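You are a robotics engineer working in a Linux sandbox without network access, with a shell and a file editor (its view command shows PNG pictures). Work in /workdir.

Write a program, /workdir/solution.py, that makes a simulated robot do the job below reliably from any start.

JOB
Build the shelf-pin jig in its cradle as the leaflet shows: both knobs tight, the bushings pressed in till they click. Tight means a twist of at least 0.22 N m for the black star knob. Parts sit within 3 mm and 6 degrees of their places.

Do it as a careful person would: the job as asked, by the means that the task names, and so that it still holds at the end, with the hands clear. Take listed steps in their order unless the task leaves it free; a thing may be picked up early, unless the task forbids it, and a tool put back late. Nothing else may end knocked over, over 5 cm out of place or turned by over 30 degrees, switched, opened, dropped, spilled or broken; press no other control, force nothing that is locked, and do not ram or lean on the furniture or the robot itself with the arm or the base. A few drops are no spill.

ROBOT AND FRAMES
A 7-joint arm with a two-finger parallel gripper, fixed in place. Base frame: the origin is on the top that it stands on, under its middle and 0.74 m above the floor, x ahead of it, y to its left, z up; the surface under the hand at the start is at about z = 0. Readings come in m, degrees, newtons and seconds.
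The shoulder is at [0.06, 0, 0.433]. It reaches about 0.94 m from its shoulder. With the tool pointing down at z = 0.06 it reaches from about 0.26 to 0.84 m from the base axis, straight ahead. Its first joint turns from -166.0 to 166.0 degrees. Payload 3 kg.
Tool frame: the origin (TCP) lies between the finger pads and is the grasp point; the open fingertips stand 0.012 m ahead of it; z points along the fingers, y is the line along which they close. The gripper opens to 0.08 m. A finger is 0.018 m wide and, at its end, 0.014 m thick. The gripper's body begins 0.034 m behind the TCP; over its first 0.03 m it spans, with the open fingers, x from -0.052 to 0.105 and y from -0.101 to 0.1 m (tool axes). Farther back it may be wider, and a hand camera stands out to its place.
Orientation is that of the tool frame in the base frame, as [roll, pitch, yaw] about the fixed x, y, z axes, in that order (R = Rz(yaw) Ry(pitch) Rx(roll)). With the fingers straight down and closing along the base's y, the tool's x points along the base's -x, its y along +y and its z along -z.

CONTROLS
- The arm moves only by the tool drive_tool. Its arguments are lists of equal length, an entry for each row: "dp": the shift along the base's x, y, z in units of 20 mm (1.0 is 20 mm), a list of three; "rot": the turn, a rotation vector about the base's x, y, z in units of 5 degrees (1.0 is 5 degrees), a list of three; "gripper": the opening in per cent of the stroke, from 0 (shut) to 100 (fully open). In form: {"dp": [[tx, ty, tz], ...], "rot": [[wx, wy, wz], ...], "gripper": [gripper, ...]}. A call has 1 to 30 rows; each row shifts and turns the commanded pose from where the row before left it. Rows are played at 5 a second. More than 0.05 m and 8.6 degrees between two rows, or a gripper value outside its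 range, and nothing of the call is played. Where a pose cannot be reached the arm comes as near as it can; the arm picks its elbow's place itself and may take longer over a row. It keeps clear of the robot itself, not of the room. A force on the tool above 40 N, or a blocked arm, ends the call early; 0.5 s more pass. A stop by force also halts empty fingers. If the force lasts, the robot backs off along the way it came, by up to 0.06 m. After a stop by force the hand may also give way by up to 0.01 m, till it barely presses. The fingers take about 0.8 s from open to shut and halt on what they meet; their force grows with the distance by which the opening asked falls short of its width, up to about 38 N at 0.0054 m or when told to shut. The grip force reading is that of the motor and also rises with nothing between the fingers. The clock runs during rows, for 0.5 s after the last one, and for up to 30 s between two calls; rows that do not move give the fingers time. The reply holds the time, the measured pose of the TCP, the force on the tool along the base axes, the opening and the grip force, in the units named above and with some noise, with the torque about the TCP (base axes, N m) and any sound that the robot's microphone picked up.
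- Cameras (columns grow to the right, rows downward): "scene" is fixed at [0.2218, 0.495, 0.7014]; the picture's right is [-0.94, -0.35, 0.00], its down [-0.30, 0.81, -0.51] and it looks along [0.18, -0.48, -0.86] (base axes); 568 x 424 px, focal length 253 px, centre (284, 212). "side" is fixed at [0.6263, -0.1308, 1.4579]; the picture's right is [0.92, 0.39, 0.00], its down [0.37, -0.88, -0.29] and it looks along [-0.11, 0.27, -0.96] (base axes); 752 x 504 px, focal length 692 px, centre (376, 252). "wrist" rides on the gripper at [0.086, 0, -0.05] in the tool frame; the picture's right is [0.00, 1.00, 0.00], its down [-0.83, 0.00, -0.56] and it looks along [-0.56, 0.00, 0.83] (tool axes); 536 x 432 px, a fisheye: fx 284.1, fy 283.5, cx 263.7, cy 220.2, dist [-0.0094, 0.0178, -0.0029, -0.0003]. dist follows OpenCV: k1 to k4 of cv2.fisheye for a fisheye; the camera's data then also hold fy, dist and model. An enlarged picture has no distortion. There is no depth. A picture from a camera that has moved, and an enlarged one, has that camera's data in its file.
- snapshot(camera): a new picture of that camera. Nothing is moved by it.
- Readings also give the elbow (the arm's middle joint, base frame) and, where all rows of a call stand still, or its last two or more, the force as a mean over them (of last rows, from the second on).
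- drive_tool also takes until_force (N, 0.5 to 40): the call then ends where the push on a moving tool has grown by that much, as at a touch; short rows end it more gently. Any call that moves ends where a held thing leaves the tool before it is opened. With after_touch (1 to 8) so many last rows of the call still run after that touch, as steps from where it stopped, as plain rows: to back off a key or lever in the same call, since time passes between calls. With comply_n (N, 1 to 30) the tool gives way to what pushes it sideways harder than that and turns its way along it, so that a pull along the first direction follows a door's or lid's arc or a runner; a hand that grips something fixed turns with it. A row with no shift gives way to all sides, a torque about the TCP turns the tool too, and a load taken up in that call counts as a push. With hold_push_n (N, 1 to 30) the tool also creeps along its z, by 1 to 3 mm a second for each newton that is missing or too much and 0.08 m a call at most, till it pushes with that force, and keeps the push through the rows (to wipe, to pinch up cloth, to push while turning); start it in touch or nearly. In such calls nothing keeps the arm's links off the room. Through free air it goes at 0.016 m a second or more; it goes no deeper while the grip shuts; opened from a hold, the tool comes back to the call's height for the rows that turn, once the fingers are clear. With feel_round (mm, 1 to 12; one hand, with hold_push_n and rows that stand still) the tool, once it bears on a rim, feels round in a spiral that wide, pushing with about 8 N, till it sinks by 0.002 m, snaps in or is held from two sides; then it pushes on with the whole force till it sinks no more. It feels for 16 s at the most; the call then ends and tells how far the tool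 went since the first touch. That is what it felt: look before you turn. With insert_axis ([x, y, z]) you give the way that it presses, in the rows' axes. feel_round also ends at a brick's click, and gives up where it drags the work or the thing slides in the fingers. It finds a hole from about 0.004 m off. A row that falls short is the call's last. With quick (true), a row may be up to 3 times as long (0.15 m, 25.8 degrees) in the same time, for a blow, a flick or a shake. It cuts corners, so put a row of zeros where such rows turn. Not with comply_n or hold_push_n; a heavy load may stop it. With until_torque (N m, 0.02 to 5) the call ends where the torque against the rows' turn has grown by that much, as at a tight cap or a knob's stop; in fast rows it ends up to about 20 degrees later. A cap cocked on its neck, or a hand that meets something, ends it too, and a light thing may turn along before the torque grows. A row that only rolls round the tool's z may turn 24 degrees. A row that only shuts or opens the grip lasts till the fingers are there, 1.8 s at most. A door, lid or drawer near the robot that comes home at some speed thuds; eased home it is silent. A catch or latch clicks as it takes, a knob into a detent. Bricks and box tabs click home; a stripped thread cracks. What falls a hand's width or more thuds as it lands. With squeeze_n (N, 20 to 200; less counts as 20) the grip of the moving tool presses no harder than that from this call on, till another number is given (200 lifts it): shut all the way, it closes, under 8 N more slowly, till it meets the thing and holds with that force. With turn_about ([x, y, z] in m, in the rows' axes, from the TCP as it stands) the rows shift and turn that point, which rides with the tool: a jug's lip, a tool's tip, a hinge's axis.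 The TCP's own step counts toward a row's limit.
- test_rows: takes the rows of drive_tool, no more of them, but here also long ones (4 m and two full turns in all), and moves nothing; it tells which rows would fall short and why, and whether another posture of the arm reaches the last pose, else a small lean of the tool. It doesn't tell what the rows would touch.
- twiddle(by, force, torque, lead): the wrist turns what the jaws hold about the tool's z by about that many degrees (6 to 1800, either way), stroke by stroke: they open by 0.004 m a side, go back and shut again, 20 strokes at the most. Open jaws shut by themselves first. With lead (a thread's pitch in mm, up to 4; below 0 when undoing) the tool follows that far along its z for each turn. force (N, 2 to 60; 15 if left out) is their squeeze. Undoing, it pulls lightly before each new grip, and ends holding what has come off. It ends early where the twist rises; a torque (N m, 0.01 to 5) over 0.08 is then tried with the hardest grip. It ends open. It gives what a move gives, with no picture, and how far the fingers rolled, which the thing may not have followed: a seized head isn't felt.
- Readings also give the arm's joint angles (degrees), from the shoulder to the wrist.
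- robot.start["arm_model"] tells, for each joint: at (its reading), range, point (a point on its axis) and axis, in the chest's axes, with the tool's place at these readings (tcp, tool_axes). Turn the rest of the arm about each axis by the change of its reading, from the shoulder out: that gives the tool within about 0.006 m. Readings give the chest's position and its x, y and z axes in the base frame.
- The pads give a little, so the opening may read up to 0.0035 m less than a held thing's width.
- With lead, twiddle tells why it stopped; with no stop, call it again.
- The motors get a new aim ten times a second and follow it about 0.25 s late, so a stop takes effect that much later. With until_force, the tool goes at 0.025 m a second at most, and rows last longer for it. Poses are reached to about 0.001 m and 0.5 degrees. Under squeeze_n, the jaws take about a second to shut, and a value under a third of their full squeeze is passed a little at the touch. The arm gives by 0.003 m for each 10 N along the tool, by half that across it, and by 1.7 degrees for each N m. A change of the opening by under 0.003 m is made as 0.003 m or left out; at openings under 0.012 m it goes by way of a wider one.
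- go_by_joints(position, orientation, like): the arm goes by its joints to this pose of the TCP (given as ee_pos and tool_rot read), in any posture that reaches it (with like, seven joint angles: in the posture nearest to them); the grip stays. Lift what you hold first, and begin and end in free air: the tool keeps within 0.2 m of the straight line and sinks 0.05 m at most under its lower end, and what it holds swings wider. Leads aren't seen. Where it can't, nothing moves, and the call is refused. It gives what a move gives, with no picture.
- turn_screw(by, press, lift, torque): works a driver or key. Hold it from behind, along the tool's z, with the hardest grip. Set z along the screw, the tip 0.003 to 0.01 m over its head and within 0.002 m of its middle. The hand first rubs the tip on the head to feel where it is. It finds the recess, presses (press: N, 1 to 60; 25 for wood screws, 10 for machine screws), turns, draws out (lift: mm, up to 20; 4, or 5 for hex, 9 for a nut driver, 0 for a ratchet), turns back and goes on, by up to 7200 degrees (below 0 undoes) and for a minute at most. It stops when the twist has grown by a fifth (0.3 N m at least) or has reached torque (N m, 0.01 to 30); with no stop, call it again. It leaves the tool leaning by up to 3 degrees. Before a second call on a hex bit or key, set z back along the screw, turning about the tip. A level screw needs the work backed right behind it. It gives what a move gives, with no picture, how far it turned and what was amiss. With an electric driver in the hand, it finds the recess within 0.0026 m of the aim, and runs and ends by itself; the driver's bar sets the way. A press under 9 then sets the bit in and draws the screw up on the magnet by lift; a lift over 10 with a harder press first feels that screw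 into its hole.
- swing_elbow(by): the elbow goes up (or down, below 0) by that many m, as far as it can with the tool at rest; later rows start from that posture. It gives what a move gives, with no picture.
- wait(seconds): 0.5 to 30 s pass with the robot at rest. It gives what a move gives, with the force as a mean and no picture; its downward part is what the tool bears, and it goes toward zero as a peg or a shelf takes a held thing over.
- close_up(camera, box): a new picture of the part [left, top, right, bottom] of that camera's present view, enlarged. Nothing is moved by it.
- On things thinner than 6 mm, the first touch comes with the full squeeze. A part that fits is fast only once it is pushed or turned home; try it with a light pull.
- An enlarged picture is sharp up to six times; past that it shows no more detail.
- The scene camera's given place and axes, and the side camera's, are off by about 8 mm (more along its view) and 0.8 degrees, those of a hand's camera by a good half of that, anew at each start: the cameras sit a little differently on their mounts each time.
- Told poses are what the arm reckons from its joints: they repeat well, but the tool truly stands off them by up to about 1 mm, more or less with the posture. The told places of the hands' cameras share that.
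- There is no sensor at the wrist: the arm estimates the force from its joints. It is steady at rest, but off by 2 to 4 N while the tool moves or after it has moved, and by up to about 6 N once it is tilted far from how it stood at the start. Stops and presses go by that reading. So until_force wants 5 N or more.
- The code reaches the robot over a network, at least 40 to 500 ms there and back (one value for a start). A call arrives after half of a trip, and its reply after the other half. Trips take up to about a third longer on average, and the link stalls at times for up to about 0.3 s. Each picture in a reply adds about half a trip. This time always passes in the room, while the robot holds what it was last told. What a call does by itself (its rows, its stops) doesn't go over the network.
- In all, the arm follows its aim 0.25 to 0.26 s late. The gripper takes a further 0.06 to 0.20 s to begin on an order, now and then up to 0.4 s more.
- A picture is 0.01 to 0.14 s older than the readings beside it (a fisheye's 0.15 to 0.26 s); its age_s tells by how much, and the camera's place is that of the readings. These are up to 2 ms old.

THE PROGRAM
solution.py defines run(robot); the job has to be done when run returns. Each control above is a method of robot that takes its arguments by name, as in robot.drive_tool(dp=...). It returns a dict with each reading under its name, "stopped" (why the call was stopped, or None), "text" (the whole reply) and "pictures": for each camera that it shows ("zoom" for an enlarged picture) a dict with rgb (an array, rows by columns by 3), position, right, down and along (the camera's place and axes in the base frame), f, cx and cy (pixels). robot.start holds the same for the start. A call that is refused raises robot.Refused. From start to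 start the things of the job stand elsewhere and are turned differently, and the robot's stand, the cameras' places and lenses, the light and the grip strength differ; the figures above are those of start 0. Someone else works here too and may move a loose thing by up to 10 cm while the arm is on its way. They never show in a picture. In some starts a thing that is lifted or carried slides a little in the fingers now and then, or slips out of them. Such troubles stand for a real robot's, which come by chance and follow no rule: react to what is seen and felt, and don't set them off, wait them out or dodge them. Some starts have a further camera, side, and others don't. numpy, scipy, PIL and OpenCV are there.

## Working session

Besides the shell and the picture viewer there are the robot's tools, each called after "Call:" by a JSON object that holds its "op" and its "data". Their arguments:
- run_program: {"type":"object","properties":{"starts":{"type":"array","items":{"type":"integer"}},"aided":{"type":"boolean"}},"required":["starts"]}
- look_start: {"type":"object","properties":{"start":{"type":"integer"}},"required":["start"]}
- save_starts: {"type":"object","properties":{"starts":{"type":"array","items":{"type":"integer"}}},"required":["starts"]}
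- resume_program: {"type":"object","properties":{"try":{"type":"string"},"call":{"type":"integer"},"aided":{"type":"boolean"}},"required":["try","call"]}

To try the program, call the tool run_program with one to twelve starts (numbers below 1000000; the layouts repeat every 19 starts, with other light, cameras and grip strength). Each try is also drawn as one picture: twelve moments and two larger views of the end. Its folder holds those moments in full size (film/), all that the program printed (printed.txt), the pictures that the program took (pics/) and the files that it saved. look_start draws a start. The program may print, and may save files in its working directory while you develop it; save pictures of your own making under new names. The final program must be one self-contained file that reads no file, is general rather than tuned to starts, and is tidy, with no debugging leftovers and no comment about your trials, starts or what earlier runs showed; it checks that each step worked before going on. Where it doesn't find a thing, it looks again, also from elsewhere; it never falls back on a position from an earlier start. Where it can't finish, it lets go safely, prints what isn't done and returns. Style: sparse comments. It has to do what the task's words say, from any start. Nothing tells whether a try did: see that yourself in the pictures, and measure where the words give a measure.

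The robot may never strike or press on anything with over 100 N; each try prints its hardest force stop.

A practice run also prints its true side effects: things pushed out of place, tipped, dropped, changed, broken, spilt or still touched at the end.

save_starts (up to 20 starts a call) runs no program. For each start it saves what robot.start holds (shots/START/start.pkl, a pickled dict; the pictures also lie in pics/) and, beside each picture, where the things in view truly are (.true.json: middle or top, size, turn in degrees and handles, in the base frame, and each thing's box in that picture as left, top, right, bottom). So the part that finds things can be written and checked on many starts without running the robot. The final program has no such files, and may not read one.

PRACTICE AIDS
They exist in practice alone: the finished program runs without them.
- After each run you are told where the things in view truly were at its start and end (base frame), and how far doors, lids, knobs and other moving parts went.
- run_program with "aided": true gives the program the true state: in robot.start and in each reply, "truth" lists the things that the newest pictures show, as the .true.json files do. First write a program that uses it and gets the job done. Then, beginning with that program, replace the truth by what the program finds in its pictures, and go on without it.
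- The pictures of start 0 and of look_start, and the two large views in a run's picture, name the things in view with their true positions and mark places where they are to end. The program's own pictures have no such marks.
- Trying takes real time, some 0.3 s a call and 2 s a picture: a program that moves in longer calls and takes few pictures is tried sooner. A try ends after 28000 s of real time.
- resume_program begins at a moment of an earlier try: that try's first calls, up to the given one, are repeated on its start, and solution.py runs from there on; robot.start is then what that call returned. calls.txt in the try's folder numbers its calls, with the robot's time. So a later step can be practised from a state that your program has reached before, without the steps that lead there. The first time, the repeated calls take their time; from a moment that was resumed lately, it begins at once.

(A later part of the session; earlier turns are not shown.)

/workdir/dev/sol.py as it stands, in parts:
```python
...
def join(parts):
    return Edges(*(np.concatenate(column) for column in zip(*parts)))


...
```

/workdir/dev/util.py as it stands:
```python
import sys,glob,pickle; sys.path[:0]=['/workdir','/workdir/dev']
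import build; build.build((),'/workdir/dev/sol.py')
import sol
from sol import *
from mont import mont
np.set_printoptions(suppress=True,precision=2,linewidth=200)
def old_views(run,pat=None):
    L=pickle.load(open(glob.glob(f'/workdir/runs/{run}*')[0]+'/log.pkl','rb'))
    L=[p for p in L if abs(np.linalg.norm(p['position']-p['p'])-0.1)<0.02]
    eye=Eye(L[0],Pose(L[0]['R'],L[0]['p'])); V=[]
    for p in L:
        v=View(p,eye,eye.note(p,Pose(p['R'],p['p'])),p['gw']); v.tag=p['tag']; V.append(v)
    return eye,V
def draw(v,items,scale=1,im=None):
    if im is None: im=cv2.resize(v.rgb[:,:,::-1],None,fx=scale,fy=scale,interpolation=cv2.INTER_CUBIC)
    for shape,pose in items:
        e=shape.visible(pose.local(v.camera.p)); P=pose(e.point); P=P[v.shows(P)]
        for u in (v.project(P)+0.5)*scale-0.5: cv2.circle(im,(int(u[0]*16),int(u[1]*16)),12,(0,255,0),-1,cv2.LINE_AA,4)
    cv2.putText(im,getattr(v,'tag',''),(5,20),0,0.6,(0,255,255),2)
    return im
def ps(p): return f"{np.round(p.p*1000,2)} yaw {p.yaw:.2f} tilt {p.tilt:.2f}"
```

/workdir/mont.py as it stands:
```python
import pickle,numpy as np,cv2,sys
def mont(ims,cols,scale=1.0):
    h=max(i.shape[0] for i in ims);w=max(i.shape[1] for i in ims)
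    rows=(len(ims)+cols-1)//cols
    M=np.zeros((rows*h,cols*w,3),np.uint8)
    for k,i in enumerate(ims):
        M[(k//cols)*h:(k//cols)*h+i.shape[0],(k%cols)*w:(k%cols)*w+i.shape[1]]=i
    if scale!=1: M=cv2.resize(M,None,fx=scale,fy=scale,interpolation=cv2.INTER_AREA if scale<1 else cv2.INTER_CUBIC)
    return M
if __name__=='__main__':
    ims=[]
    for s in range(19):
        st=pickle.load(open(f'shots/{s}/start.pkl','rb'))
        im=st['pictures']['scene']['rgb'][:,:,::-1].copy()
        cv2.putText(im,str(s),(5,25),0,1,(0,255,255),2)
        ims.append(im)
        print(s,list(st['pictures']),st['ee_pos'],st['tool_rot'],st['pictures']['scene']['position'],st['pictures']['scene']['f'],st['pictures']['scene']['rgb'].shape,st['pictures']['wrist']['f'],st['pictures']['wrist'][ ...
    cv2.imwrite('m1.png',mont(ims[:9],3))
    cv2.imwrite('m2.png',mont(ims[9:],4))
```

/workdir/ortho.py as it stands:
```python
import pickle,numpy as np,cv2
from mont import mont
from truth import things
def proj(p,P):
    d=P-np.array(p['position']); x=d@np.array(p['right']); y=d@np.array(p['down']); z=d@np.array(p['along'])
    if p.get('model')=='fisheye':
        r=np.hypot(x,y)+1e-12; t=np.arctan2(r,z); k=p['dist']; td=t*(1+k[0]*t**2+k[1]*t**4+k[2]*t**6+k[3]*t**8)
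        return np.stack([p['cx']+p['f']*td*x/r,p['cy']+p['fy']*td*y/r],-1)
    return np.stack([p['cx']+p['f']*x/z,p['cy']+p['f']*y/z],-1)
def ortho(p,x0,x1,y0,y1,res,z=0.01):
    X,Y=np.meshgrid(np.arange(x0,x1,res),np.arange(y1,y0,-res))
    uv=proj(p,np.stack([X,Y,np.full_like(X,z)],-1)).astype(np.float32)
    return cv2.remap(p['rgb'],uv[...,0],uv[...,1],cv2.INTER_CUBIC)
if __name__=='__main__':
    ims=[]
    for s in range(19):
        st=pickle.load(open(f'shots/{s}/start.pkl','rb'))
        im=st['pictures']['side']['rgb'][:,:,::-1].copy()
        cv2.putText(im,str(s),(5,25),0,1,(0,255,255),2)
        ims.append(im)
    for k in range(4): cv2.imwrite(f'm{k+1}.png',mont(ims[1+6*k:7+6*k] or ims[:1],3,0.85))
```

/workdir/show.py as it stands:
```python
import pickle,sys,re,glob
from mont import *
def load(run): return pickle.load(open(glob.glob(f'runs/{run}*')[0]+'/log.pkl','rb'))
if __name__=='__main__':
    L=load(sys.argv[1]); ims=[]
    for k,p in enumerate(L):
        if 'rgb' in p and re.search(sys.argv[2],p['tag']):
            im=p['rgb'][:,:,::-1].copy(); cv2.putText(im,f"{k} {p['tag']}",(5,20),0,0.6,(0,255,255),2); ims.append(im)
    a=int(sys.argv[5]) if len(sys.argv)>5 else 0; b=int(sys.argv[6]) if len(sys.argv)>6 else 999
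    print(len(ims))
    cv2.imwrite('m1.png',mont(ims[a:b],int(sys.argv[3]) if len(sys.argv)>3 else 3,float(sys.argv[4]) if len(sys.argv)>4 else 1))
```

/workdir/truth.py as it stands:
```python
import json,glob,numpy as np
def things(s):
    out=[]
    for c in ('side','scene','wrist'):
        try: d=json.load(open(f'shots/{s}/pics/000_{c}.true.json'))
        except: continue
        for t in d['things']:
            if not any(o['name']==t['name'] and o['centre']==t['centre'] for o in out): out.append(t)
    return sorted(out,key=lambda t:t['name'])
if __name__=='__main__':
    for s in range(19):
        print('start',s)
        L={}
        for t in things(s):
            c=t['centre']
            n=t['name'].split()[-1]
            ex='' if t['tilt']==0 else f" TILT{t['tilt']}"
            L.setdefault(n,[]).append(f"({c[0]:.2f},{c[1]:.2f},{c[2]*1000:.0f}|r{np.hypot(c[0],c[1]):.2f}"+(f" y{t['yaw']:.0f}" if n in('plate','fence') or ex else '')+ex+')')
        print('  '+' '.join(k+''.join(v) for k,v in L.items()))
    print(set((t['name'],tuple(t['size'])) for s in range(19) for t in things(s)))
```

```bash
cd /workdir && python3 truth.py && cat shots/0/pics/000_side.true.json | head -c 2500; ls -la runs/*/log.pkl shots/0 shots/0/pics start0/pics pics; nproc; free -g; df -h /workdir /tmp
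```

```text
start 0
  knob(0.59,0.34,11|r0.68)(0.45,0.27,23|r0.52) plate(0.79,0.35,18|r0.87 y105) pin(0.42,0.40,18|r0.58) bushing(0.30,0.41,11|r0.51)(0.10,0.47,11|r0.48)(0.36,0.38,11|r0.52)(0.26,0.41,11|r0.48)(0.30,0.33,11|r0.45) fence(0.49,0.09,27|r0.49 y20) washer(0.67,0.34,29|r0.75)(0.67,0.39,29|r0.78)
start 1
  knob(0.32,0.08,11|r0.33)(0.46,0.13,11|r0.48) plate(0.87,0.20,12|r0.89 y-21 TILT5) holder(0.08,0.26,9|r0.27) leaflet(0.51,0.55,133|r0.75) pin(0.21,0.33,18|r0.39) bushing(-0.00,0.26,9|r0.26 y56 TILT69)(0.23,0.30,11|r0.37 y-169 TILT2)(0.18,0.11,11|r0.22)(0.38,0.12,11|r0.40)(0.27,0.31,9|r0.41 y64 TILT69) fence(0.35,0.39,27|r0.52 y175) washer(0.63,0.24,29|r0.67)(0.65,0.29,29|r0.71)
start 2
  knob(0.40,0.48,11|r0.63)(0.52,0.47,11|r0.70) plate(0.78,0.39,18|r0.87 y117) holder(0.62,0.31,17|r0.69) rest(0.78,0.39,6|r0.87) pin(0.43,0.21,18|r0.48) bushing(0.28,0.10,11|r0.30)(0.41,0.25,11|r0.48 y-164 TILT3)(0.24,0.14,11|r0.27)(-0.00,0.31,11|r0.31)(0.20,0.40,11|r0.45) fence(0.39,0.40,27|r0.56 y5) washer(0.62,0.36,29|r0.71)(0.62,0.41,29|r0.75)
start 3
  knob(0.48,0.18,23|r0.52)(0.42,0.03,25|r0.42 y141 TILT41) plate(0.34,-0.22,14|r0.40 y-31 TILT15) holder(0.69,0.39,9|r0.79)(0.37,0.01,17|r0.37) leaflet(0.75,-0.06,133|r0.76) pin(0.40,0.30,18|r0.50) bushing(0.77,0.22,11|r0.80)(0.54,0.37,11|r0.66)(0.67,0.26,11|r0.72)(0.50,0.40,11|r0.64)(0.53,0.31,11|r0.61) fence(0.60,0.08,27|r0.61 y65) washer(0.41,-0.02,29|r0.41)(0.45,-0.05,29|r0.45)
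start 4
  knob(0.60,0.11,11|r0.61 y15 TILT180)(0.61,0.16,13|r0.63 y-52 TILT54) plate(0.84,0.15,18|r0.85 y98) holder(0.16,0.19,9|r0.24) leaflet(0.43,0.50,133|r0.66) pin(0.30,0.09,18|r0.32) bushing(0.07,0.25,11|r0.26)(0.44,0.12,11|r0.45 y-39 TILT2)(0.24,-0.05,11|r0.24)(0.15,0.30,11|r0.33)(0.40,0.36,11|r0.54) fence(0.44,0.29,27|r0.52 y-13) washer(0.70,0.25,29|r0.74)(0.70,0.30,29|r0.76)
start 5
  knob(0.37,0.15,23|r0.40)(0.28,0.15,11|r0.32) plate(0.19,-0.24,18|r0.31 y-52) holder(0.50,0.31,9|r0.59) pin(0.54,0.10,18|r0.55) bushing(0.50,0.09,11|r0.51)(0.30,0.35,11|r0.46)(0.46,0.04,11|r0.46)(0.26,0.23,11|r0.35)(0.58,0.14,11|r0.60) fence(0.39,0.06,27|r0.40 y-132) washer(0.29,-0.17,29|r0.33)(0.33,-0.20,29|r0.39)
start 6
  knob(0.27,0.52,23|r0.59)(0.43,0.25,11|r0.49) plate(0.34,0.01,6|r0.34 y-126) holder(0.24,0.24,17|r0.34) pin(0.22,0.55,18|r0.59) bushing(0.41,0.44,11|r0.60)(0.13,0.70,11|r0.71)(0.20,0.59,11|r0.63)(0.34,0.63,11|r0.72)(0.35,0.54,10|r0.64 y-99 TILT90) fence(0.41,0.63,27|r0.75 y85) washer(0.28,0.24,29|r0.38)(0.34,0.25,29|r0.42)
start 7
  knob(0.42,0.06,23|r0.43)(0.31,0.08,13|r0.32 y61 TILT54) plate(0.11,-0.29,18|r0.31 y-28) holder(0.61,0.21,9|r0.65) pin(0.42,0.31,18|r0.52) bushing(0.26,0.10,11|r0.27)(0.32,0.27,11|r0.41)(0.60,0.38,11|r0.71)(0.31,0.17,11|r0.36)(0.55,0.16,9|r0.57 y-38 TILT69) fence(0.48,-0.04,27|r0.49 y-139) washer(0.27,-0.17,29|r0.32)(0.31,-0.21,29|r0.37)
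start 8
  knob(0.19,0.42,23|r0.46)(0.39,0.20,13|r0.44 y-24 TILT47) plate(0.40,0.08,18|r0.41 y2) holder(0.17,0.71,9|r0.73)(0.24,0.19,17|r0.31) leaflet(0.53,0.53,133|r0.75) pin(0.05,0.68,18|r0.68) bushing(0.08,0.57,11|r0.58)(0.34,0.69,11|r0.77)(0.24,0.57,11|r0.62 y-4 TILT3)(0.06,0.53,11|r0.53)(0.38,0.59,11|r0.70) fence(0.33,0.48,27|r0.58 y-84) washer(0.29,0.19,29|r0.35)(0.34,0.19,29|r0.39)
start 9
  knob(0.22,-0.10,11|r0.24)(0.27,0.02,11|r0.27) plate(0.08,-0.27,18|r0.28 y-64) holder(0.58,0.19,9|r0.61)(0.19,-0.17,17|r0.26) leaflet(0.60,-0.18,133|r0.63) pin(0.38,0.16,18|r0.41) bushing(0.51,0.28,10|r0.58 y48 TILT90)(0.74,0.14,11|r0.75)(0.56,0.39,11|r0.68)(0.65,0.28,11|r0.71)(0.35,0.27,11|r0.45) fence(0.44,-0.05,27|r0.44 y-135) washer(0.22,-0.20,29|r0.30)(0.26,-0.24,29|r0.36)
start 10
  knob(0.18,-0.51,11|r0.54)(0.31,-0.35,23|r0.47) plate(0.28,-0.79,18|r0.84 y19) holder(0.28,-0.15,9|r0.32) pin(0.41,-0.16,18|r0.44) bushing(0.43,-0.21,11|r0.48)(0.08,-0.20,11|r0.22)(0.46,-0.48,11|r0.67)(0.27,-0.23,11|r0.36)(0.43,-0.06,11|r0.44) fence(0.39,-0.38,27|r0.54 y-88) washer(0.30,-0.65,29|r0.72)(0.36,-0.65,29|r0.74)
start 11
  knob(0.18,-0.18,22|r0.25 y-5 TILT8)(0.30,-0.17,23|r0.34) plate(-0.05,-0.33,18|r0.33 y-74) holder(0.62,-0.18,9|r0.65) leaflet(0.34,-0.52,133|r0.62) pin(0.48,-0.11,18|r0.49) bushing(0.57,-0.06,11|r0.57)(0.44,-0.34,11|r0.55)(0.74,-0.23,11|r0.78)(0.42,-0.11,11|r0.43)(0.53,-0.21,11|r0.57) fence(0.35,-0.27,27|r0.44 y-171) washer(0.12,-0.28,29|r0.31)(0.12,-0.34,29|r0.36)
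start 12
  knob(0.34,0.08,14|r0.35 y24 TILT53)(0.38,0.12,17|r0.40 y-44 TILT90) plate(0.24,-0.11,18|r0.27 y-41) holder(0.71,0.38,9|r0.80)(0.32,0.01,17|r0.32) pin(0.58,0.34,18|r0.68) bushing(0.71,0.23,11|r0.75)(0.46,0.21,10|r0.51 y53 TILT90)(0.84,0.29,11|r0.89)(0.52,0.28,11|r0.59)(0.57,0.47,11|r0.73) fence(0.61,0.07,27|r0.62 y-158) washer(0.35,-0.02,29|r0.35)(0.39,-0.06,29|r0.40)
start 13
  knob(0.36,-0.08,11|r0.37)(0.27,0.02,11|r0.27) plate(0.63,-0.29,18|r0.69 y17) holder(0.17,0.22,9|r0.28)(0.48,-0.17,17|r0.51) leaflet(0.55,0.31,133|r0.63) pin(0.25,0.15,18|r0.29) bushing(0.24,-0.11,11|r0.27)(0.26,0.35,11|r0.43)(0.29,0.20,11|r0.35)(0.18,0.05,11|r0.18)(0.33,0.17,9|r0.37 y168 TILT69) fence(0.45,0.11,27|r0.46 y143) washer(0.51,-0.14,29|r0.53)(0.55,-0.09,29|r0.56)
start 14
  knob(0.38,0.41,11|r0.56)(0.20,0.46,23|r0.50) plate(0.38,0.07,16|r0.38 y143 TILT4) holder(0.15,0.73,9|r0.75)(0.19,0.27,17|r0.33) pin(0.15,0.44,18|r0.46) bushing(0.06,0.61,11|r0.62)(0.04,0.79,9|r0.79 y-100 TILT69)(0.26,0.64,11|r0.69)(0.27,0.54,11|r0.60)(0.36,0.68,11|r0.77) fence(0.32,0.50,27|r0.59 y-85) washer(0.24,0.26,29|r0.36)(0.29,0.26,29|r0.39)
start 15
  knob(0.38,-0.08,23|r0.39)(0.25,0.04,11|r0.26) plate(0.15,-0.39,10|r0.42 y-131 TILT2) leaflet(0.65,-0.16,133|r0.67) holder(0.33,-0.21,17|r0.39) rest(0.18,-0.32,6|r0.37) pin(0.52,0.14,18|r0.54) bushing(0.36,0.01,11|r0.36 y18 TILT3)(0.72,0.10,9|r0.73 y-166 TILT69)(0.68,0.32,11|r0.75)(0.32,-0.00,11|r0.32)(0.65,0.03,11|r0.65) fence(0.49,-0.07,27|r0.50 y-137) washer(0.36,-0.25,29|r0.43)(0.39,-0.29,29|r0.49)
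start 16
  knob(0.43,-0.26,11|r0.51)(0.32,0.14,11|r0.35) plate(0.17,-0.21,14|r0.27 y-140 TILT9) holder(0.70,0.28,9|r0.76) pin(0.62,0.01,18|r0.62) bushing(0.64,0.17,11|r0.66 y107 TILT3)(0.36,0.25,11|r0.44)(0.81,0.27,17|r0.85 y-86 TILT5)(0.46,0.33,11|r0.57)(0.51,0.20,11|r0.54) fence(0.54,0.01,27|r0.54 y-136) washer(0.36,-0.10,29|r0.38)(0.41,-0.13,29|r0.43)
start 17
  knob(0.42,0.31,11|r0.52 y-31 TILT180)(0.38,0.14,16|r0.40 y171 TILT90) plate(0.30,0.06,18|r0.30 y-14) leaflet(0.57,0.39,133|r0.69) holder(0.29,0.20,17|r0.35) rest(0.30,0.06,6|r0.30) pin(0.40,0.41,18|r0.57) bushing(0.06,0.57,11|r0.57)(0.41,0.68,11|r0.80)(0.14,0.75,11|r0.76)(0.16,0.56,11|r0.58)(0.02,0.52,11|r0.52) fence(0.35,0.46,27|r0.58 y-90) washer(0.33,0.21,29|r0.39)(0.39,0.21,29|r0.44)
start 18
  knob(0.22,0.13,11|r0.26)(0.39,0.07,23|r0.39) plate(0.17,-0.26,18|r0.31 y-26) leaflet(0.68,-0.07,133|r0.68) holder(0.26,-0.16,17|r0.31) rest(0.17,-0.26,6|r0.31) pin(0.69,0.17,18|r0.71) bushing(0.61,0.11,11|r0.62)(0.33,0.20,11|r0.39)(0.69,0.35,11|r0.77)(0.34,0.13,11|r0.36)(0.44,0.24,11|r0.50) fence(0.43,0.00,27|r0.44 y55) washer(0.30,-0.19,29|r0.35)(0.34,-0.22,29|r0.41)
{('white nylon washer', (0.022, 0.022, 0.006)), ('jig leaflet', (0.42, 0.193, 0.265)), ('knob holder', (0.08, 0.26, 0.034)), ('studded maple fence', (0.28, 0.022, 0.053)), ('bushing holder', (0.13, 0.18, 0.018)), ('plate rest', (0.08, 0.156, 0.012)), ('black star knob', (0.034, 0.035, 0.022)), ('blue guide plate', (0.28, 0.058, 0.012)), ('red index pin', (0.016, 0.016, 0.036)), ('steel drill bushing', (0.02, 0.02, 0.022))}
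{"time_s": 0.0, "things": [{"name": "studded maple fence", "centre": [0.487, 0.087, 0.027], "size": [0.28, 0.022, 0.053], "yaw": 20.0, "tilt": 0, "foot_top_z": [0.0, 0.053], "box": [334, 329, 425, 346]}, {"name": "blue guide plate", "centre": [0.792, 0.352, 0.018], "size": [0.28, 0.058, 0.012], "yaw": 105.0, "tilt": 0, "foot_top_z": [0.012, 0.024], "box": [518, 215, 557, 346]}, {"name": "red index pin", "centre": [0.418, 0.398, 0.018], "size": [0.016, 0.016, 0.036], "yaw": 23.0, "tilt": 0, "foot_top_z": [0.0, 0.036], "box": [381, 190, 389, 200]}, {"name": "white nylon washer", "centre": [0.669, 0.338, 0.029], "size": [0.022, 0.022, 0.006], "yaw": 1.0, "tilt": 0, "foot_top_z": [0.026, 0.032], "box": [477, 256, 488, 267]}, {"name": "white nylon washer", "centre": [0.668, 0.393, 0.029], "size": [0.022, 0.022, 0.006], "yaw": 1.0, "tilt": 0, "foot_top_z": [0.026, 0.032], "box": [486, 233, 496, 244]}, {"name": "steel drill bushing", "centre": [0.305, 0.406, 0.011], "size": [0.02, 0.02, 0.022], "yaw": 129.0, "tilt": 0, "foot_top_z": [0.0, 0.022], "box": [335, 170, 344, 180]}, {"name": "steel drill bushing", "centre": [0.105, 0.466, 0.011], "size": [0.02, 0.02, 0.022], "yaw": 149.0, "tilt": 0, "foot_top_z": [0.0, 0.022], "box": [266, 116, 275, 126]}, {"name": "steel drill bushing", "centre": [0.358, 0.378, 0.011], "size": [0.02, 0.02, 0.022], "yaw": 142.0, "tilt": 0, "foot_top_z": [0.0, 0.022], "box": [352, 189, 361, 199]}, {"name": "steel drill bushing", "centre": [0.255, 0.406, 0.011], "size": [0.02, 0.02, 0.022], "yaw": 55.0, "tilt": 0, "foot_top_z": [0.0, 0.022], "box": [315, 162, 324, 172]}, {"name": "steel drill bushing", "centre": [0.304, 0.328, 0.011], "size": [0.02, 0.02, 0.022], "yaw": -171.0, "tilt": 0, "foot_top_z": [0.0, 0.022], "box": [321, 200, 330, 210]}, {"name":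 "black star knob", "centre": [0.591, 0.342, 0.011], "size": [0.034, 0.035, 0.022], "yaw": -143.0, "tilt": 0, "foot_top_z": [0.0, 0.022], "box": [441, 240, 457, 256]}, {"name": "black star knob", "centre": [0.446, 0.266, 0.023], "size": [0.034, 0.035, 0.022], "yaw": 78.0, "tilt": 0, "foot_top_z": [0.012, 0.034], "box": [365, 245, 381, 261]}]}-rw-r--r-- 1 agent agent 35332105 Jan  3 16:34 runs/006_start0/log.pkl
-rw-r--r-- 1 agent agent  7288101 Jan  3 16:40 runs/007_start0/log.pkl
-rw-r--r-- 1 agent agent  2781662 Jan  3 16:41 runs/008_start1/log.pkl
-rw-r--r-- 1 agent agent  2781662 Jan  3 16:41 runs/008_start2/log.pkl
-rw-r--r-- 1 agent agent  2781662 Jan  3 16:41 runs/008_start3/log.pkl
-rw-r--r-- 1 agent agent  2781662 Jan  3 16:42 runs/008_start4/log.pkl
-rw-r--r-- 1 agent agent  2781662 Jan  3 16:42 runs/008_start5/log.pkl
-rw-r--r-- 1 agent agent  2781662 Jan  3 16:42 runs/008_start6/log.pkl

pics:
total 8
drwxr-xr-x 2 agent agent 4096 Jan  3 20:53 .
drwxr-xr-x 8 agent agent 4096 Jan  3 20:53 ..

shots/0:
total 2512
drwxr-xr-x  3 agent agent    4096 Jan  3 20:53 .
drwxr-xr-x 31 agent agent    4096 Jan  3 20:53 ..
drwxr-xr-x  2 agent agent    4096 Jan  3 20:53 pics
-rw-r--r--  1 agent agent 2557337 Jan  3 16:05 start.pkl

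shots/0/pics:
total 1320
drwxr-xr-x 2 agent agent   4096 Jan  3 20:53 .
drwxr-xr-x 3 agent agent   4096 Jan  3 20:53 ..
-rw-r--r-- 1 agent agent    196 Jan  1  1970 000_scene.json
-rw-r--r-- 1 agent agent 373179 Jan  1  1970 000_scene.png
-rw-r--r-- 1 agent agent   2145 Jan  1  1970 000_scene.true.json
-rw-r--r-- 1 agent agent    197 Jan  1  1970 000_side.json
-rw-r--r-- 1 agent agent 597414 Jan  1  1970 000_side.png
-rw-r--r-- 1 agent agent   2146 Jan  1  1970 000_side.true.json
-rw-r--r-- 1 agent agent    272 Jan  1  1970 000_wrist.json
-rw-r--r-- 1 agent agent 343554 Jan  1  1970 000_wrist.png
-rw-r--r-- 1 agent agent   2108 Jan  1  1970 000_wrist.true.json

start0/pics:
total 1312
drwxr-xr-x 2 agent agent   4096 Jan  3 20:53 .
drwxr-xr-x 3 agent agent   4096 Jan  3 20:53 ..
-rw-r--r-- 1 agent agent    196 Jan  1  1970 000_scene.json
-rw-r--r-- 1 agent agent 382966 Jan  1  1970 000_scene.png
-rw-r--r-- 1 agent agent    197 Jan  1  1970 000_side.json
-rw-r--r-- 1 agent agent 584165 Jan  1  1970 000_side.png
-rw-r--r-- 1 agent agent    272 Jan  1  1970 000_wrist.json
-rw-r--r-- 1 agent agent 351184 Jan  1  1970 000_wrist.png
2
               total        used        free      shared  buff/cache   available
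Mem:               3           0           3           0           0           3
Swap:              0           0           0
Filesystem      Size  Used Avail Use% Mounted on
/dev/vda        252G  1.6G   80G   2% /
/dev/vda        252G  1.6G   80G   2% /
```

View /workdir/start0/pics/000_side.png

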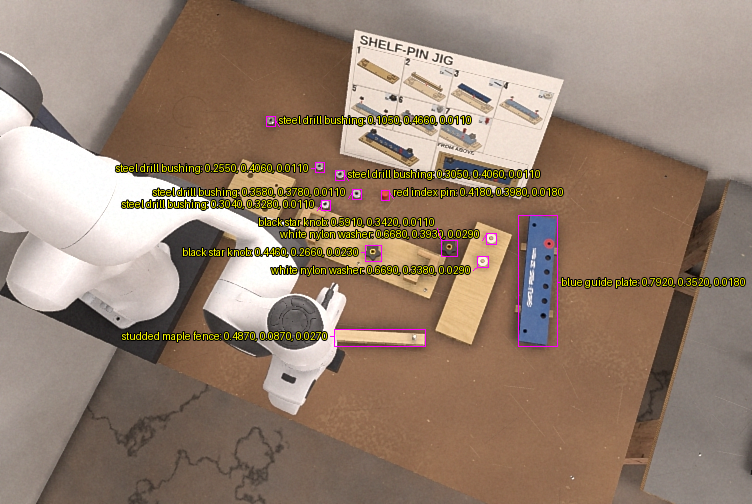

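```bash
cd /workdir && python3 -c "
from show import *
for r in ('006','007'):
    print([(k,p['tag']) for k,p in enumerate(load(r))])
"; cat dev/e1.py; cat runs/007_start0/calls.txt | tail -12; sed -n '/^def run/,$p' runs/007_start0/solution.py; cat dev/t2.py
```

```text
[(0, 'cal0_0'), (1, 'calz0_0'), (2, 'cal0_-20'), (3, 'calz0_-20'), (4, 'cal90_0'), (5, 'calz90_0'), (6, 'cal180_0'), (7, 'calz180_0'), (8, 'cal90_-25'), (9, 'calz90_-25'), (10, 'cal-60_-25'), (11, 'calz-60_-25'), (12, 'cal-60_0'), (13, 'calz-60_0'), (14, 'cal0_15'), (15, 'calz0_15'), (16, 'cr1_0_-28'), (17, 'cr1_0_22'), (18, 'cr1_-80_22'), (19, 'cr0_0_-28'), (20, 'cr0_180_22'), (21, 'cr0_-80_22'), (22, 'knob_0_-28'), (23, 'knob_0_22'), (24, 'knob_-80_22'), (25, 'pin_0_-28'), (26, 'pin_0_22'), (27, 'pin_170_22'), (28, 'bush_0_-28'), (29, 'bush_0_22'), (30, 'bush_170_22'), (31, 'wash_0_-28'), (32, 'wash_0_22'), (33, 'wash_-80_22'), (34, 'fence_0_-28'), (35, 'fence_0_22'), (36, 'fence_-80_22'), (37, 'plate'), (38, 'plate'), (39, 'plate'), (40, 'hand20'), (41, 'hand-70'), (42, 'hand110')]
[(0, 'knobheld'), (1, 'fenceheld'), (2, 'fenceover'), (3, 'fencein'), (4, 'plate_at'), (5, 'plate_grip'), (6, 'plate_up'), (7, 'plate_up2'), (8, 'plate_up3'), (9, 'plate_z')]
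def run(robot):
    x=X(robot)
    x.go([x.p[0],x.p[1],0.42],rest=2)
    az=np.degrees(np.arctan2(x.p[1],x.p[0]-0.06)); p=x.p.copy()
    for k in (-85,5,95,185):
        x.jgo(p,tool(az+k)); robot.wait(seconds=0.5); x.snap(f'round{k}')
    x.save()
46 69.3 s drive_tool
47 69.5 s snapshot
48 71.5 s drive_tool
49 71.8 s snapshot
50 73.5 s drive_tool
51 73.8 s snapshot
52 75.7 s drive_tool
53 75.9 s snapshot
54 77.2 s drive_tool
55 80.0 s go_by_joints
56 80.3 s snapshot
57 80.7 s close_up
def run(robot):
    x=X(robot)
    x.pick([0.4464,0.265,0.028],tool(0),70); x.zoom('knobheld',x.p+[0,0,-0.01],3)
    x.over([0.33,0.15],tool(0)); x.go([0.33,0.15,0.022]); x.go([0.33,0.15,0.008],v=0.004,until_force=6); x.say('put'); x.grip(70,1); x.say('open')
    x.pick([0.4879,0.0864,0.018],tool(20.4),55); x.snap('fenceheld')
    x.over(cr(0,20,0),tool(CY)); x.fine(cr(0,21.5,48),tool(CY)); x.snap('fenceover')
    for z in(42,39,36,33,30,28): x.go(cr(0,21.5,z),tool(CY),v=0.003,until_force=10); x.say(f'fence {z}')
    x.grip(55,1); x.say('open'); x.go(x.p+[0,0,0.12]); x.snap('fencein')
    R=tool(104.6,0,16); P=np.array([0.7916,0.3525,0.021])
    x.go(g=100); x.jgo(P-R[:,2]*0.08+[0,0,0.03],R); x.go(P-R[:,2]*0.04,R); x.fine(P-R[:,2]*0.04,R); x.say('pre'); x.go(P,R,v=0.01,rest=2); x.say('at'); x.snap('plate_at')
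    x.grip(0,1); x.say('gripped'); x.snap('plate_grip'); x.go(x.p+[0,0,0.03],v=0.01); x.say('lifted'); x.snap('plate_up'); x.go(x.p+[-0.1,0,0.08]); x.snap('plate_up2')
    x.over([0.5,0.05],tool(0),0.14); x.snap('plate_up3'); x.zoom('plate_z',x.p+x.R@[0.04,0,0],1.5)
    x.save()
from util import *
sol.PIXEL_CENTRE=0.5
eye,V=old_views('006'); eye.error=np.r_[-8.44e-3,1.35e-3,-3.84e-3,np.radians([.48,-.14,-.32])]
np.save('he0.npy',eye.error)
class S(Shape):
    def __init__(s,e): s.fixed_edges=e
def vs(t): return [v for v in V if v.tag.startswith(t)]
def scan(name,mk,vals,pose,W,slack=[2,2,2,0,0,0]):
    r=[(fit(S(mk(a)),pose,W,[1.5,0.5],slack,view_slack=0.3*MM),a) for a in vals]
    f,a=max(r,key=lambda t:t[0].score); print(name,round(a,2),ps(f.pose),round(f.score,2)); return f.pose
C=level(0.42513,0.27007,0,0.87)
for s,t in((1,'cr1'),(-1,'cr0')):
    p=scan('blk',lambda a:rectangle(-15,15,-a,a,0,BRIGHT),[12,12.5,13,13.5],C@level(s*.117,-.021,.038),vs(t)); print(C.local(p.p)*1000)
    p=scan('U',lambda a:join([segment([-24*s,a,0],[24*s,a,0],[0,1,0],BRIGHT),segment([-24*s,-a,0],[24*s,-a,0],[0,-1,0],BRIGHT),segment([24*s,-a,0],[24*s,a,0],[s,0,0],BRIGHT)]),[22.5,23,23.5,24],C@level(s*.134,.020,.023),vs(t)); print(C.local(p.p)*1000)
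k=scan('brass out',lambda a:circle(a,0,BRASSY),np.arange(5,7,.1),level(.4464,.2655,.034),vs('knob'))
scan('brass in',lambda a:circle(a,0,-BRASSY),np.arange(3.8,5,.1),k,vs('knob'))
b=scan('bush top',lambda a:circle(a,0,ANY),np.arange(8.6,10.3,.1),level(.3585,.378,.022),vs('bush'))
scan('bush hole',lambda a:circle(a,0,ANY),np.arange(3.8,5.2,.1),b,vs('bush'))
scan('bush bore',lambda a:circle(a,0,DARK),np.arange(2.5,3.8,.1),b.lifted(-.0015),vs('bush'))
w=scan('wash',lambda a:circle(a,0,ANY),np.arange(10,11.3,.1),level(.669,.3385,.032),vs('wash'))
scan('wash in',lambda a:circle(a,0,DARK),np.arange(4,5.6,.1),w,vs('wash'))
s=scan('stud',lambda a:circle(a,0,BLUISH),np.arange(2.5,4.2,.1),level(.5986,.128,.053),vs('fence'))
pn=level(.418,.398,0)
# rectified side views through the axis and a top view of the knob
def side(v,c,W=24,z0=-4,z1=40,res=0.1):
    d=unit((v.camera.p-c)*[1,1,0]); r=np.cross(UP,d)
    A,Z=np.meshgrid(np.arange(-W,W,res),np.arange(z1,z0,-res)); im=v.sample(v.project(c*[1,1,0]+(A[...,None]*r+Z[...,None]*UP)*MM))
    im=(np.clip(im/255,0,1)**0.7*255).astype(np.uint8)[:,:,::-1].copy()
    for a in range(-20,21,5): im[::3,int((a+W)/res)]=(0,255,255)
    for z in range(0,z1,5): im[int((z1-z)/res),::3]=(0,255,255)
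    return im
v=vs('knob')[0]; A,B=np.meshgrid(np.arange(-22,22,.1),np.arange(22,-22,-.1)); top=v.sample(v.project(k.p+np.stack([A,B,A*0],-1)*MM)).astype(np.uint8)[:,:,::-1].copy()
g=cv2.GaussianBlur(top[...,2],(0,0),1); m=ndimage.binary_fill_holes(g<105); lab,_=ndimage.label(m); m=lab==lab[220,220]
th=np.arange(0,360,3); r=np.array([np.max(np.nonzero(m[(220-np.arange(219)*np.sin(np.radians(t))).astype(int),(220+np.arange(219)*np.cos(np.radians(t))).astype(int)])[0]) for t in th])/10
print(r.reshape(5,24)); 
cv2.imwrite('m1.png',mont([top,side(vs('knob')[1],k.p,z0=8,z1=52),side(vs('bush')[1],b.p),side(vs('pin')[1],pn.p),side(vs('wash')[1],w.p),side(vs('fence')[2],s.p,z0=15,z1=59)],3))
```

```bash
cd /workdir && sed -i 's/for z in range(0,z1,5): im/for z in range(int(np.ceil((z0+.1)\/5))*5,z1,5): im/' dev/t2.py && cd dev && python3 t2.py && mv m1.png ../m1.png && rm -f he0.npy && echo OK
```

```text
Traceback (most recent call last):
  File "/workdir/dev/t2.py", line 1, in <module>
    from util import *
  File "/workdir/dev/util.py", line 6, in <module>
    np.set_printoptions(suppress=True,precision=2,linewidth=200)
    ^^
NameError: name 'np' is not defined
```

```bash
cd /workdir && cat > build.py <<'E'
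import sys,glob
def build(extra=(),out='/workdir/solution.py'):
    s=''.join(open(f).read() for f in sorted(glob.glob('/workdir/src/*.py')))
    for f in extra: s+='\n'+open(f).read()
    open(out,'w').write(s)
if __name__=='__main__':
    build(sys.argv[1:]); build((),'/workdir/dev/sol.py')
E
python3 dev/t2.py && echo OK
```

```text
blk 13 [542.95 249.92  37.55] yaw 0.87 tilt 0.00 0.69
[117.5  -21.94  37.55]
U 23 [559.1  290.93  23.34] yaw 0.87 tilt 0.00 0.69
[134.27  18.82  23.34]
blk 13 [308.51 246.85  37.88] yaw 0.87 tilt 0.00 0.71
[-116.96  -21.44   37.88]
U 23 [290.48 286.91  23.32] yaw 0.87 tilt 0.00 0.84
[-134.38   18.88   23.32]
brass out 5.8 [445.6  264.99  34.95] yaw 0.00 tilt 0.00 0.84
brass in 4.6 [445.71 264.91  34.93] yaw 0.00 tilt 0.00 0.81
bush top 9.0 [358.12 377.92  22.18] yaw 0.00 tilt 0.00 0.76
bush hole 4.5 [358.26 377.96  21.86] yaw 0.00 tilt 0.00 0.73
bush bore 3.2 [358.02 377.9   20.99] yaw 0.00 tilt 0.00 0.72
wash 11.1 [668.96 338.42  31.89] yaw 0.00 tilt 0.00 0.74
wash in 5.0 [668.4  338.71  33.54] yaw 0.00 tilt 0.00 0.81
stud 4.0 [597.89 127.72  52.43] yaw 0.00 tilt 0.00 0.22
[[17.5 17.8 17.9 17.8 17.6 17.  16.6 15.9 15.2 14.4 13.8 13.2 12.8 12.6 12.5 12.5 12.8 13.1 13.7 14.4 15.1 15.8 16.4 17. ]
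 [17.5 17.7 17.9 17.8 17.5 17.1 16.7 15.9 15.3 14.6 13.9 13.4 12.9 12.6 12.4 12.5 12.8 13.2 13.7 14.4 15.  15.6 16.4 17. ]
 [17.5 17.8 18.  17.9 17.8 17.5 17.5 17.4 17.3 17.1 15.4 15.3 15.5 15.8 15.8 15.4 15.1 15.1 15.2 15.7 16.4 16.1 16.8 17.2]
 [17.9 18.  18.3 18.1 17.9 17.4 16.9 16.3 15.5 15.  14.3 14.1 13.6 13.  12.7 12.9 13.1 13.5 14.  14.7 15.5 16.1 16.8 17.2]
 [17.8 17.9 18.1 18.  17.7 17.2 16.8 16.  15.3 14.5 13.9 13.3 12.9 12.7 12.5 12.7 13.  13.3 13.9 14.6 15.3 15.9 16.6 17.1]]
OK
```

View /workdir/m1.png

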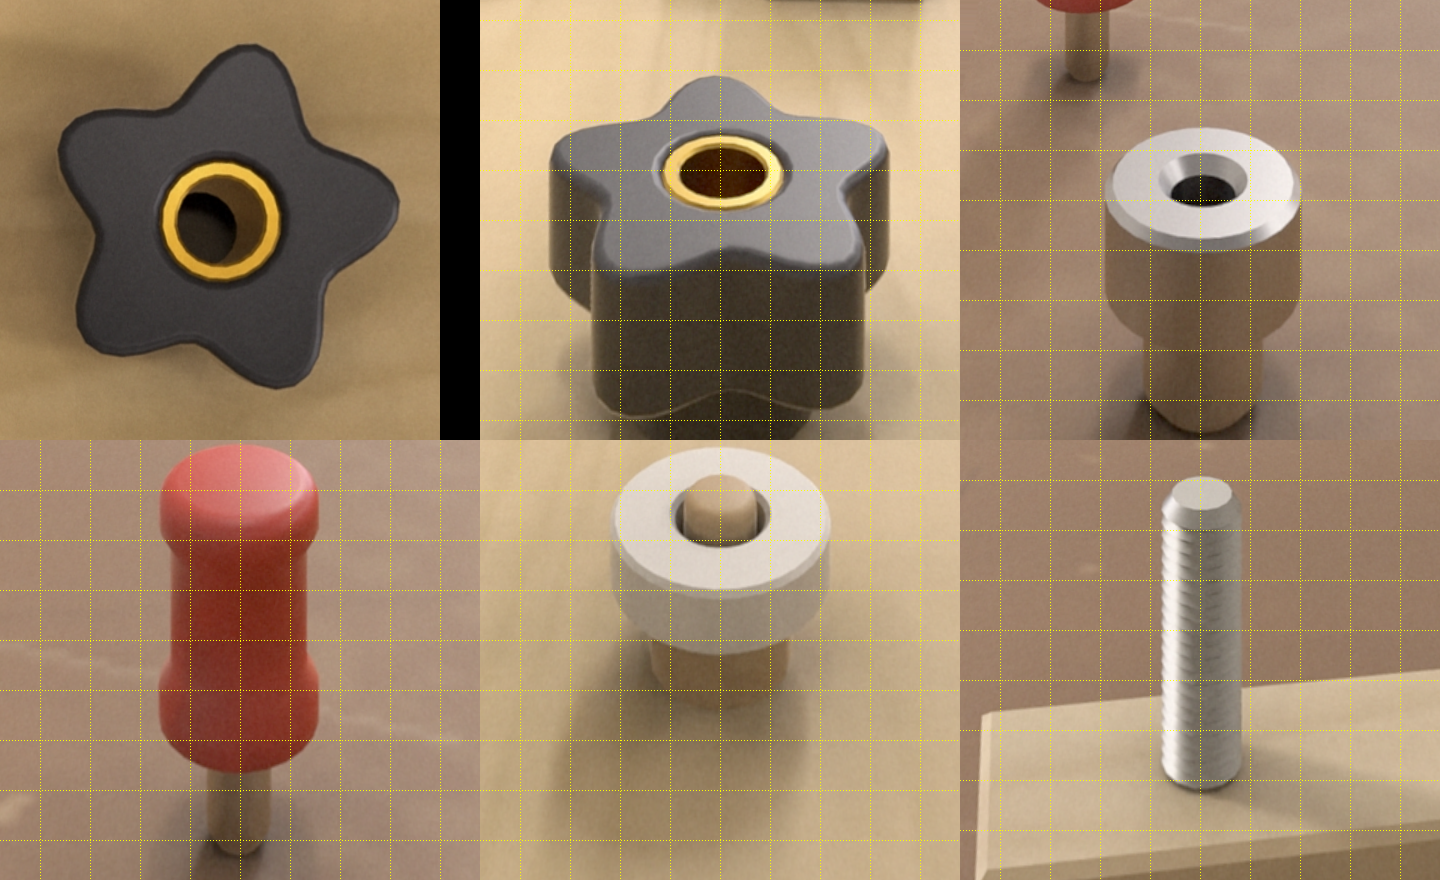

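```bash
cd /workdir && cat > /tmp/h.py <<'E'
import sys; sys.path.insert(0,'/workdir')
from show import *
from ortho import proj
import itertools
L=load('006'); ims=[]
B=[(-32,32,-104,102,-100,-34),(66,105,-20,20,-78,-38),(-52,-32,-15,15,-75,-40)]
for p in L[40:43]:
    s=1
    im=(np.clip(p['rgb']/255,0,1)**0.6*255).astype(np.uint8)[:,:,::-1].copy()
    print(im.shape, p['R'].T@(p['position']-p['p']))
    ims.append(im)
for p in load('007')[0:3:1]: ims.append(p['rgb'][:,:,::-1])
cv2.imwrite('m1.png',mont(ims,3))
E
python3 /tmp/h.py && echo OK
```

```text
(424, 568, 3) [ 0.00703122  0.20997612 -0.32202651]
(424, 568, 3) [ 0.20961493 -0.0060387  -0.32176634]
(424, 568, 3) [-0.20990546  0.00537124 -0.32085484]
OK
```

View /workdir/m1.png

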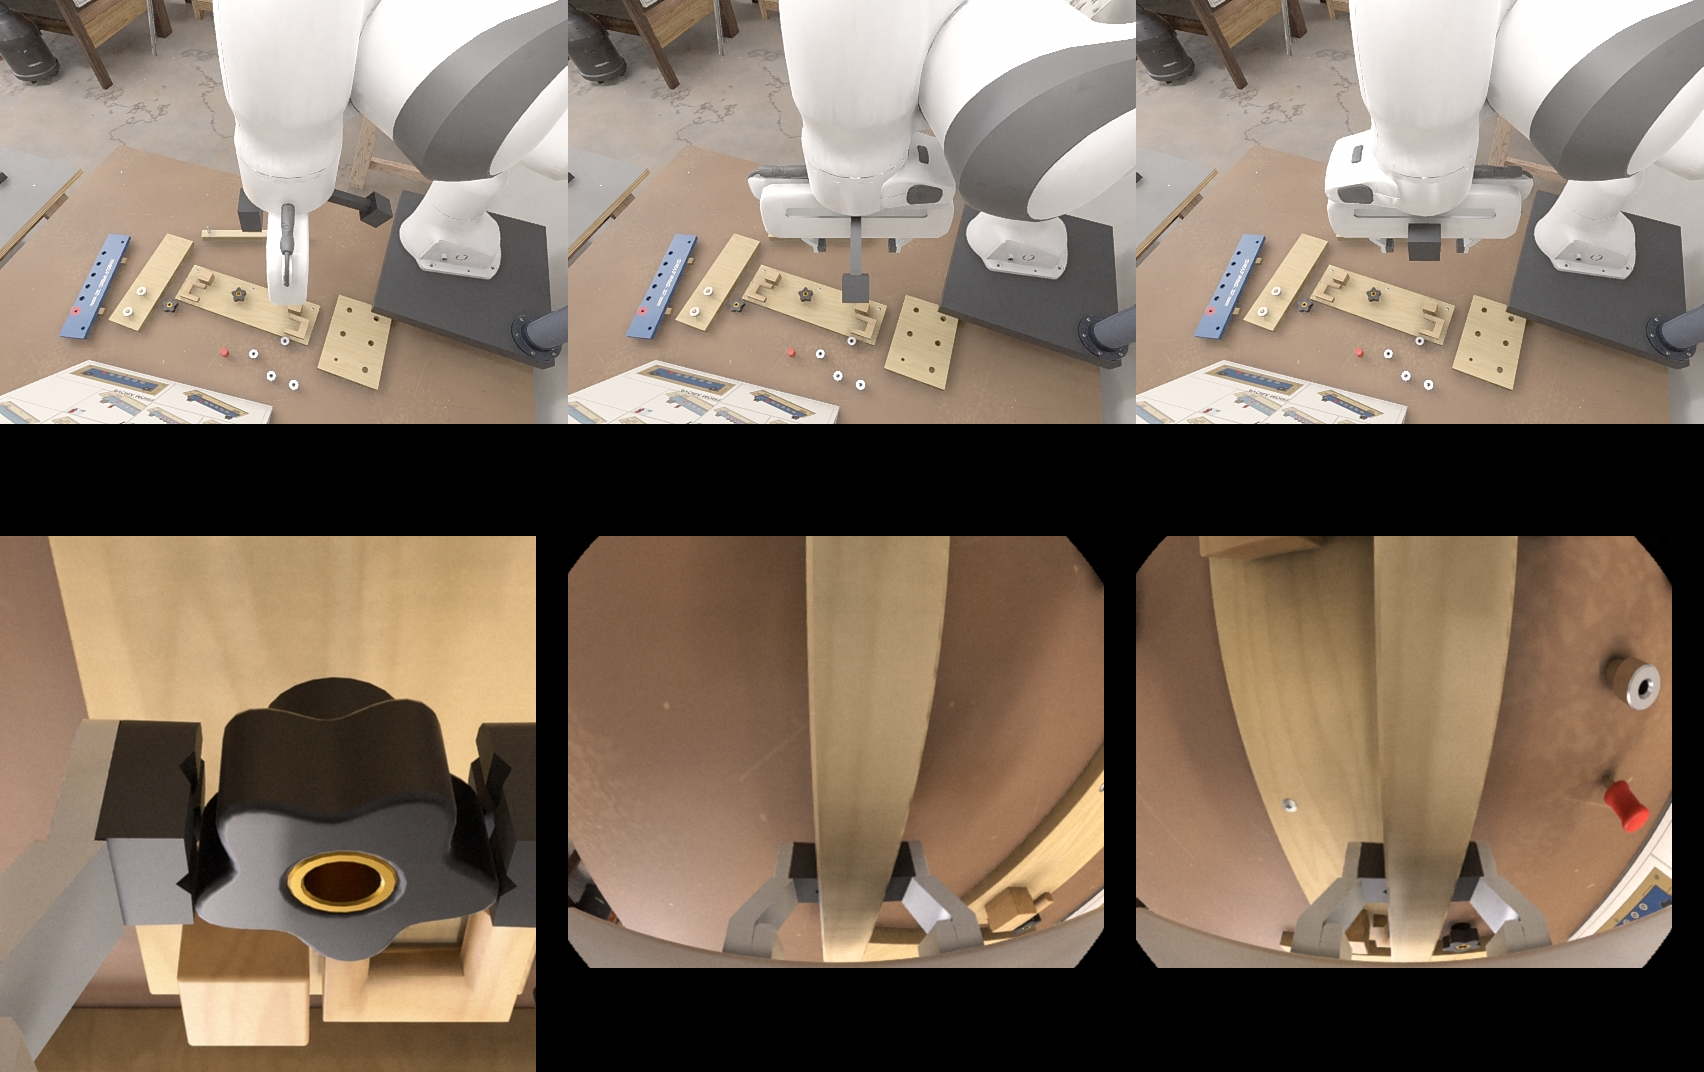

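```bash
cd /workdir && cat > /tmp/h.py <<'E'
import sys; sys.path.insert(0,'/workdir')
from show import *
from ortho import proj
import itertools,os
print({tuple(np.round(pickle.load(open(f'shots/{s}/start.pkl','rb'))['chest position'],3)) for s in os.listdir('shots')})
L=load('006'); ims=[]
B=[(-20,20,-101,100,-100,-34),(-32,32,-32,32,-110,-75),(72,105,-13,13,-72,-36),(-52,-25,-16,16,-78,-45)]
for p in L[40:43]:
    s=2.4
    im=cv2.resize((np.clip(p['rgb']/255,0,1)**0.8*255).astype(np.uint8)[:,:,::-1],None,fx=s,fy=s,interpolation=cv2.INTER_CUBIC)
    for b in B:
        C=np.array(list(itertools.product(b[:2],b[2:4],b[4:])))/1000
        U=proj(p,p['p']+C@p['R'].T)*s
        for i in range(8):
            for j in (1,2,4):
                if i&j==0: cv2.line(im,tuple(U[i].astype(int)),tuple(U[i|j].astype(int)),(0,200,0),1)
    ims.append(im[int(120*s):int(320*s),int(170*s):int(410*s)])
cv2.imwrite('m1.png',mont(ims,3))
E
python3 /tmp/h.py && echo OK
```

```text
{(np.float64(-0.0), np.float64(-0.0), np.float64(0.433))}
OK
```

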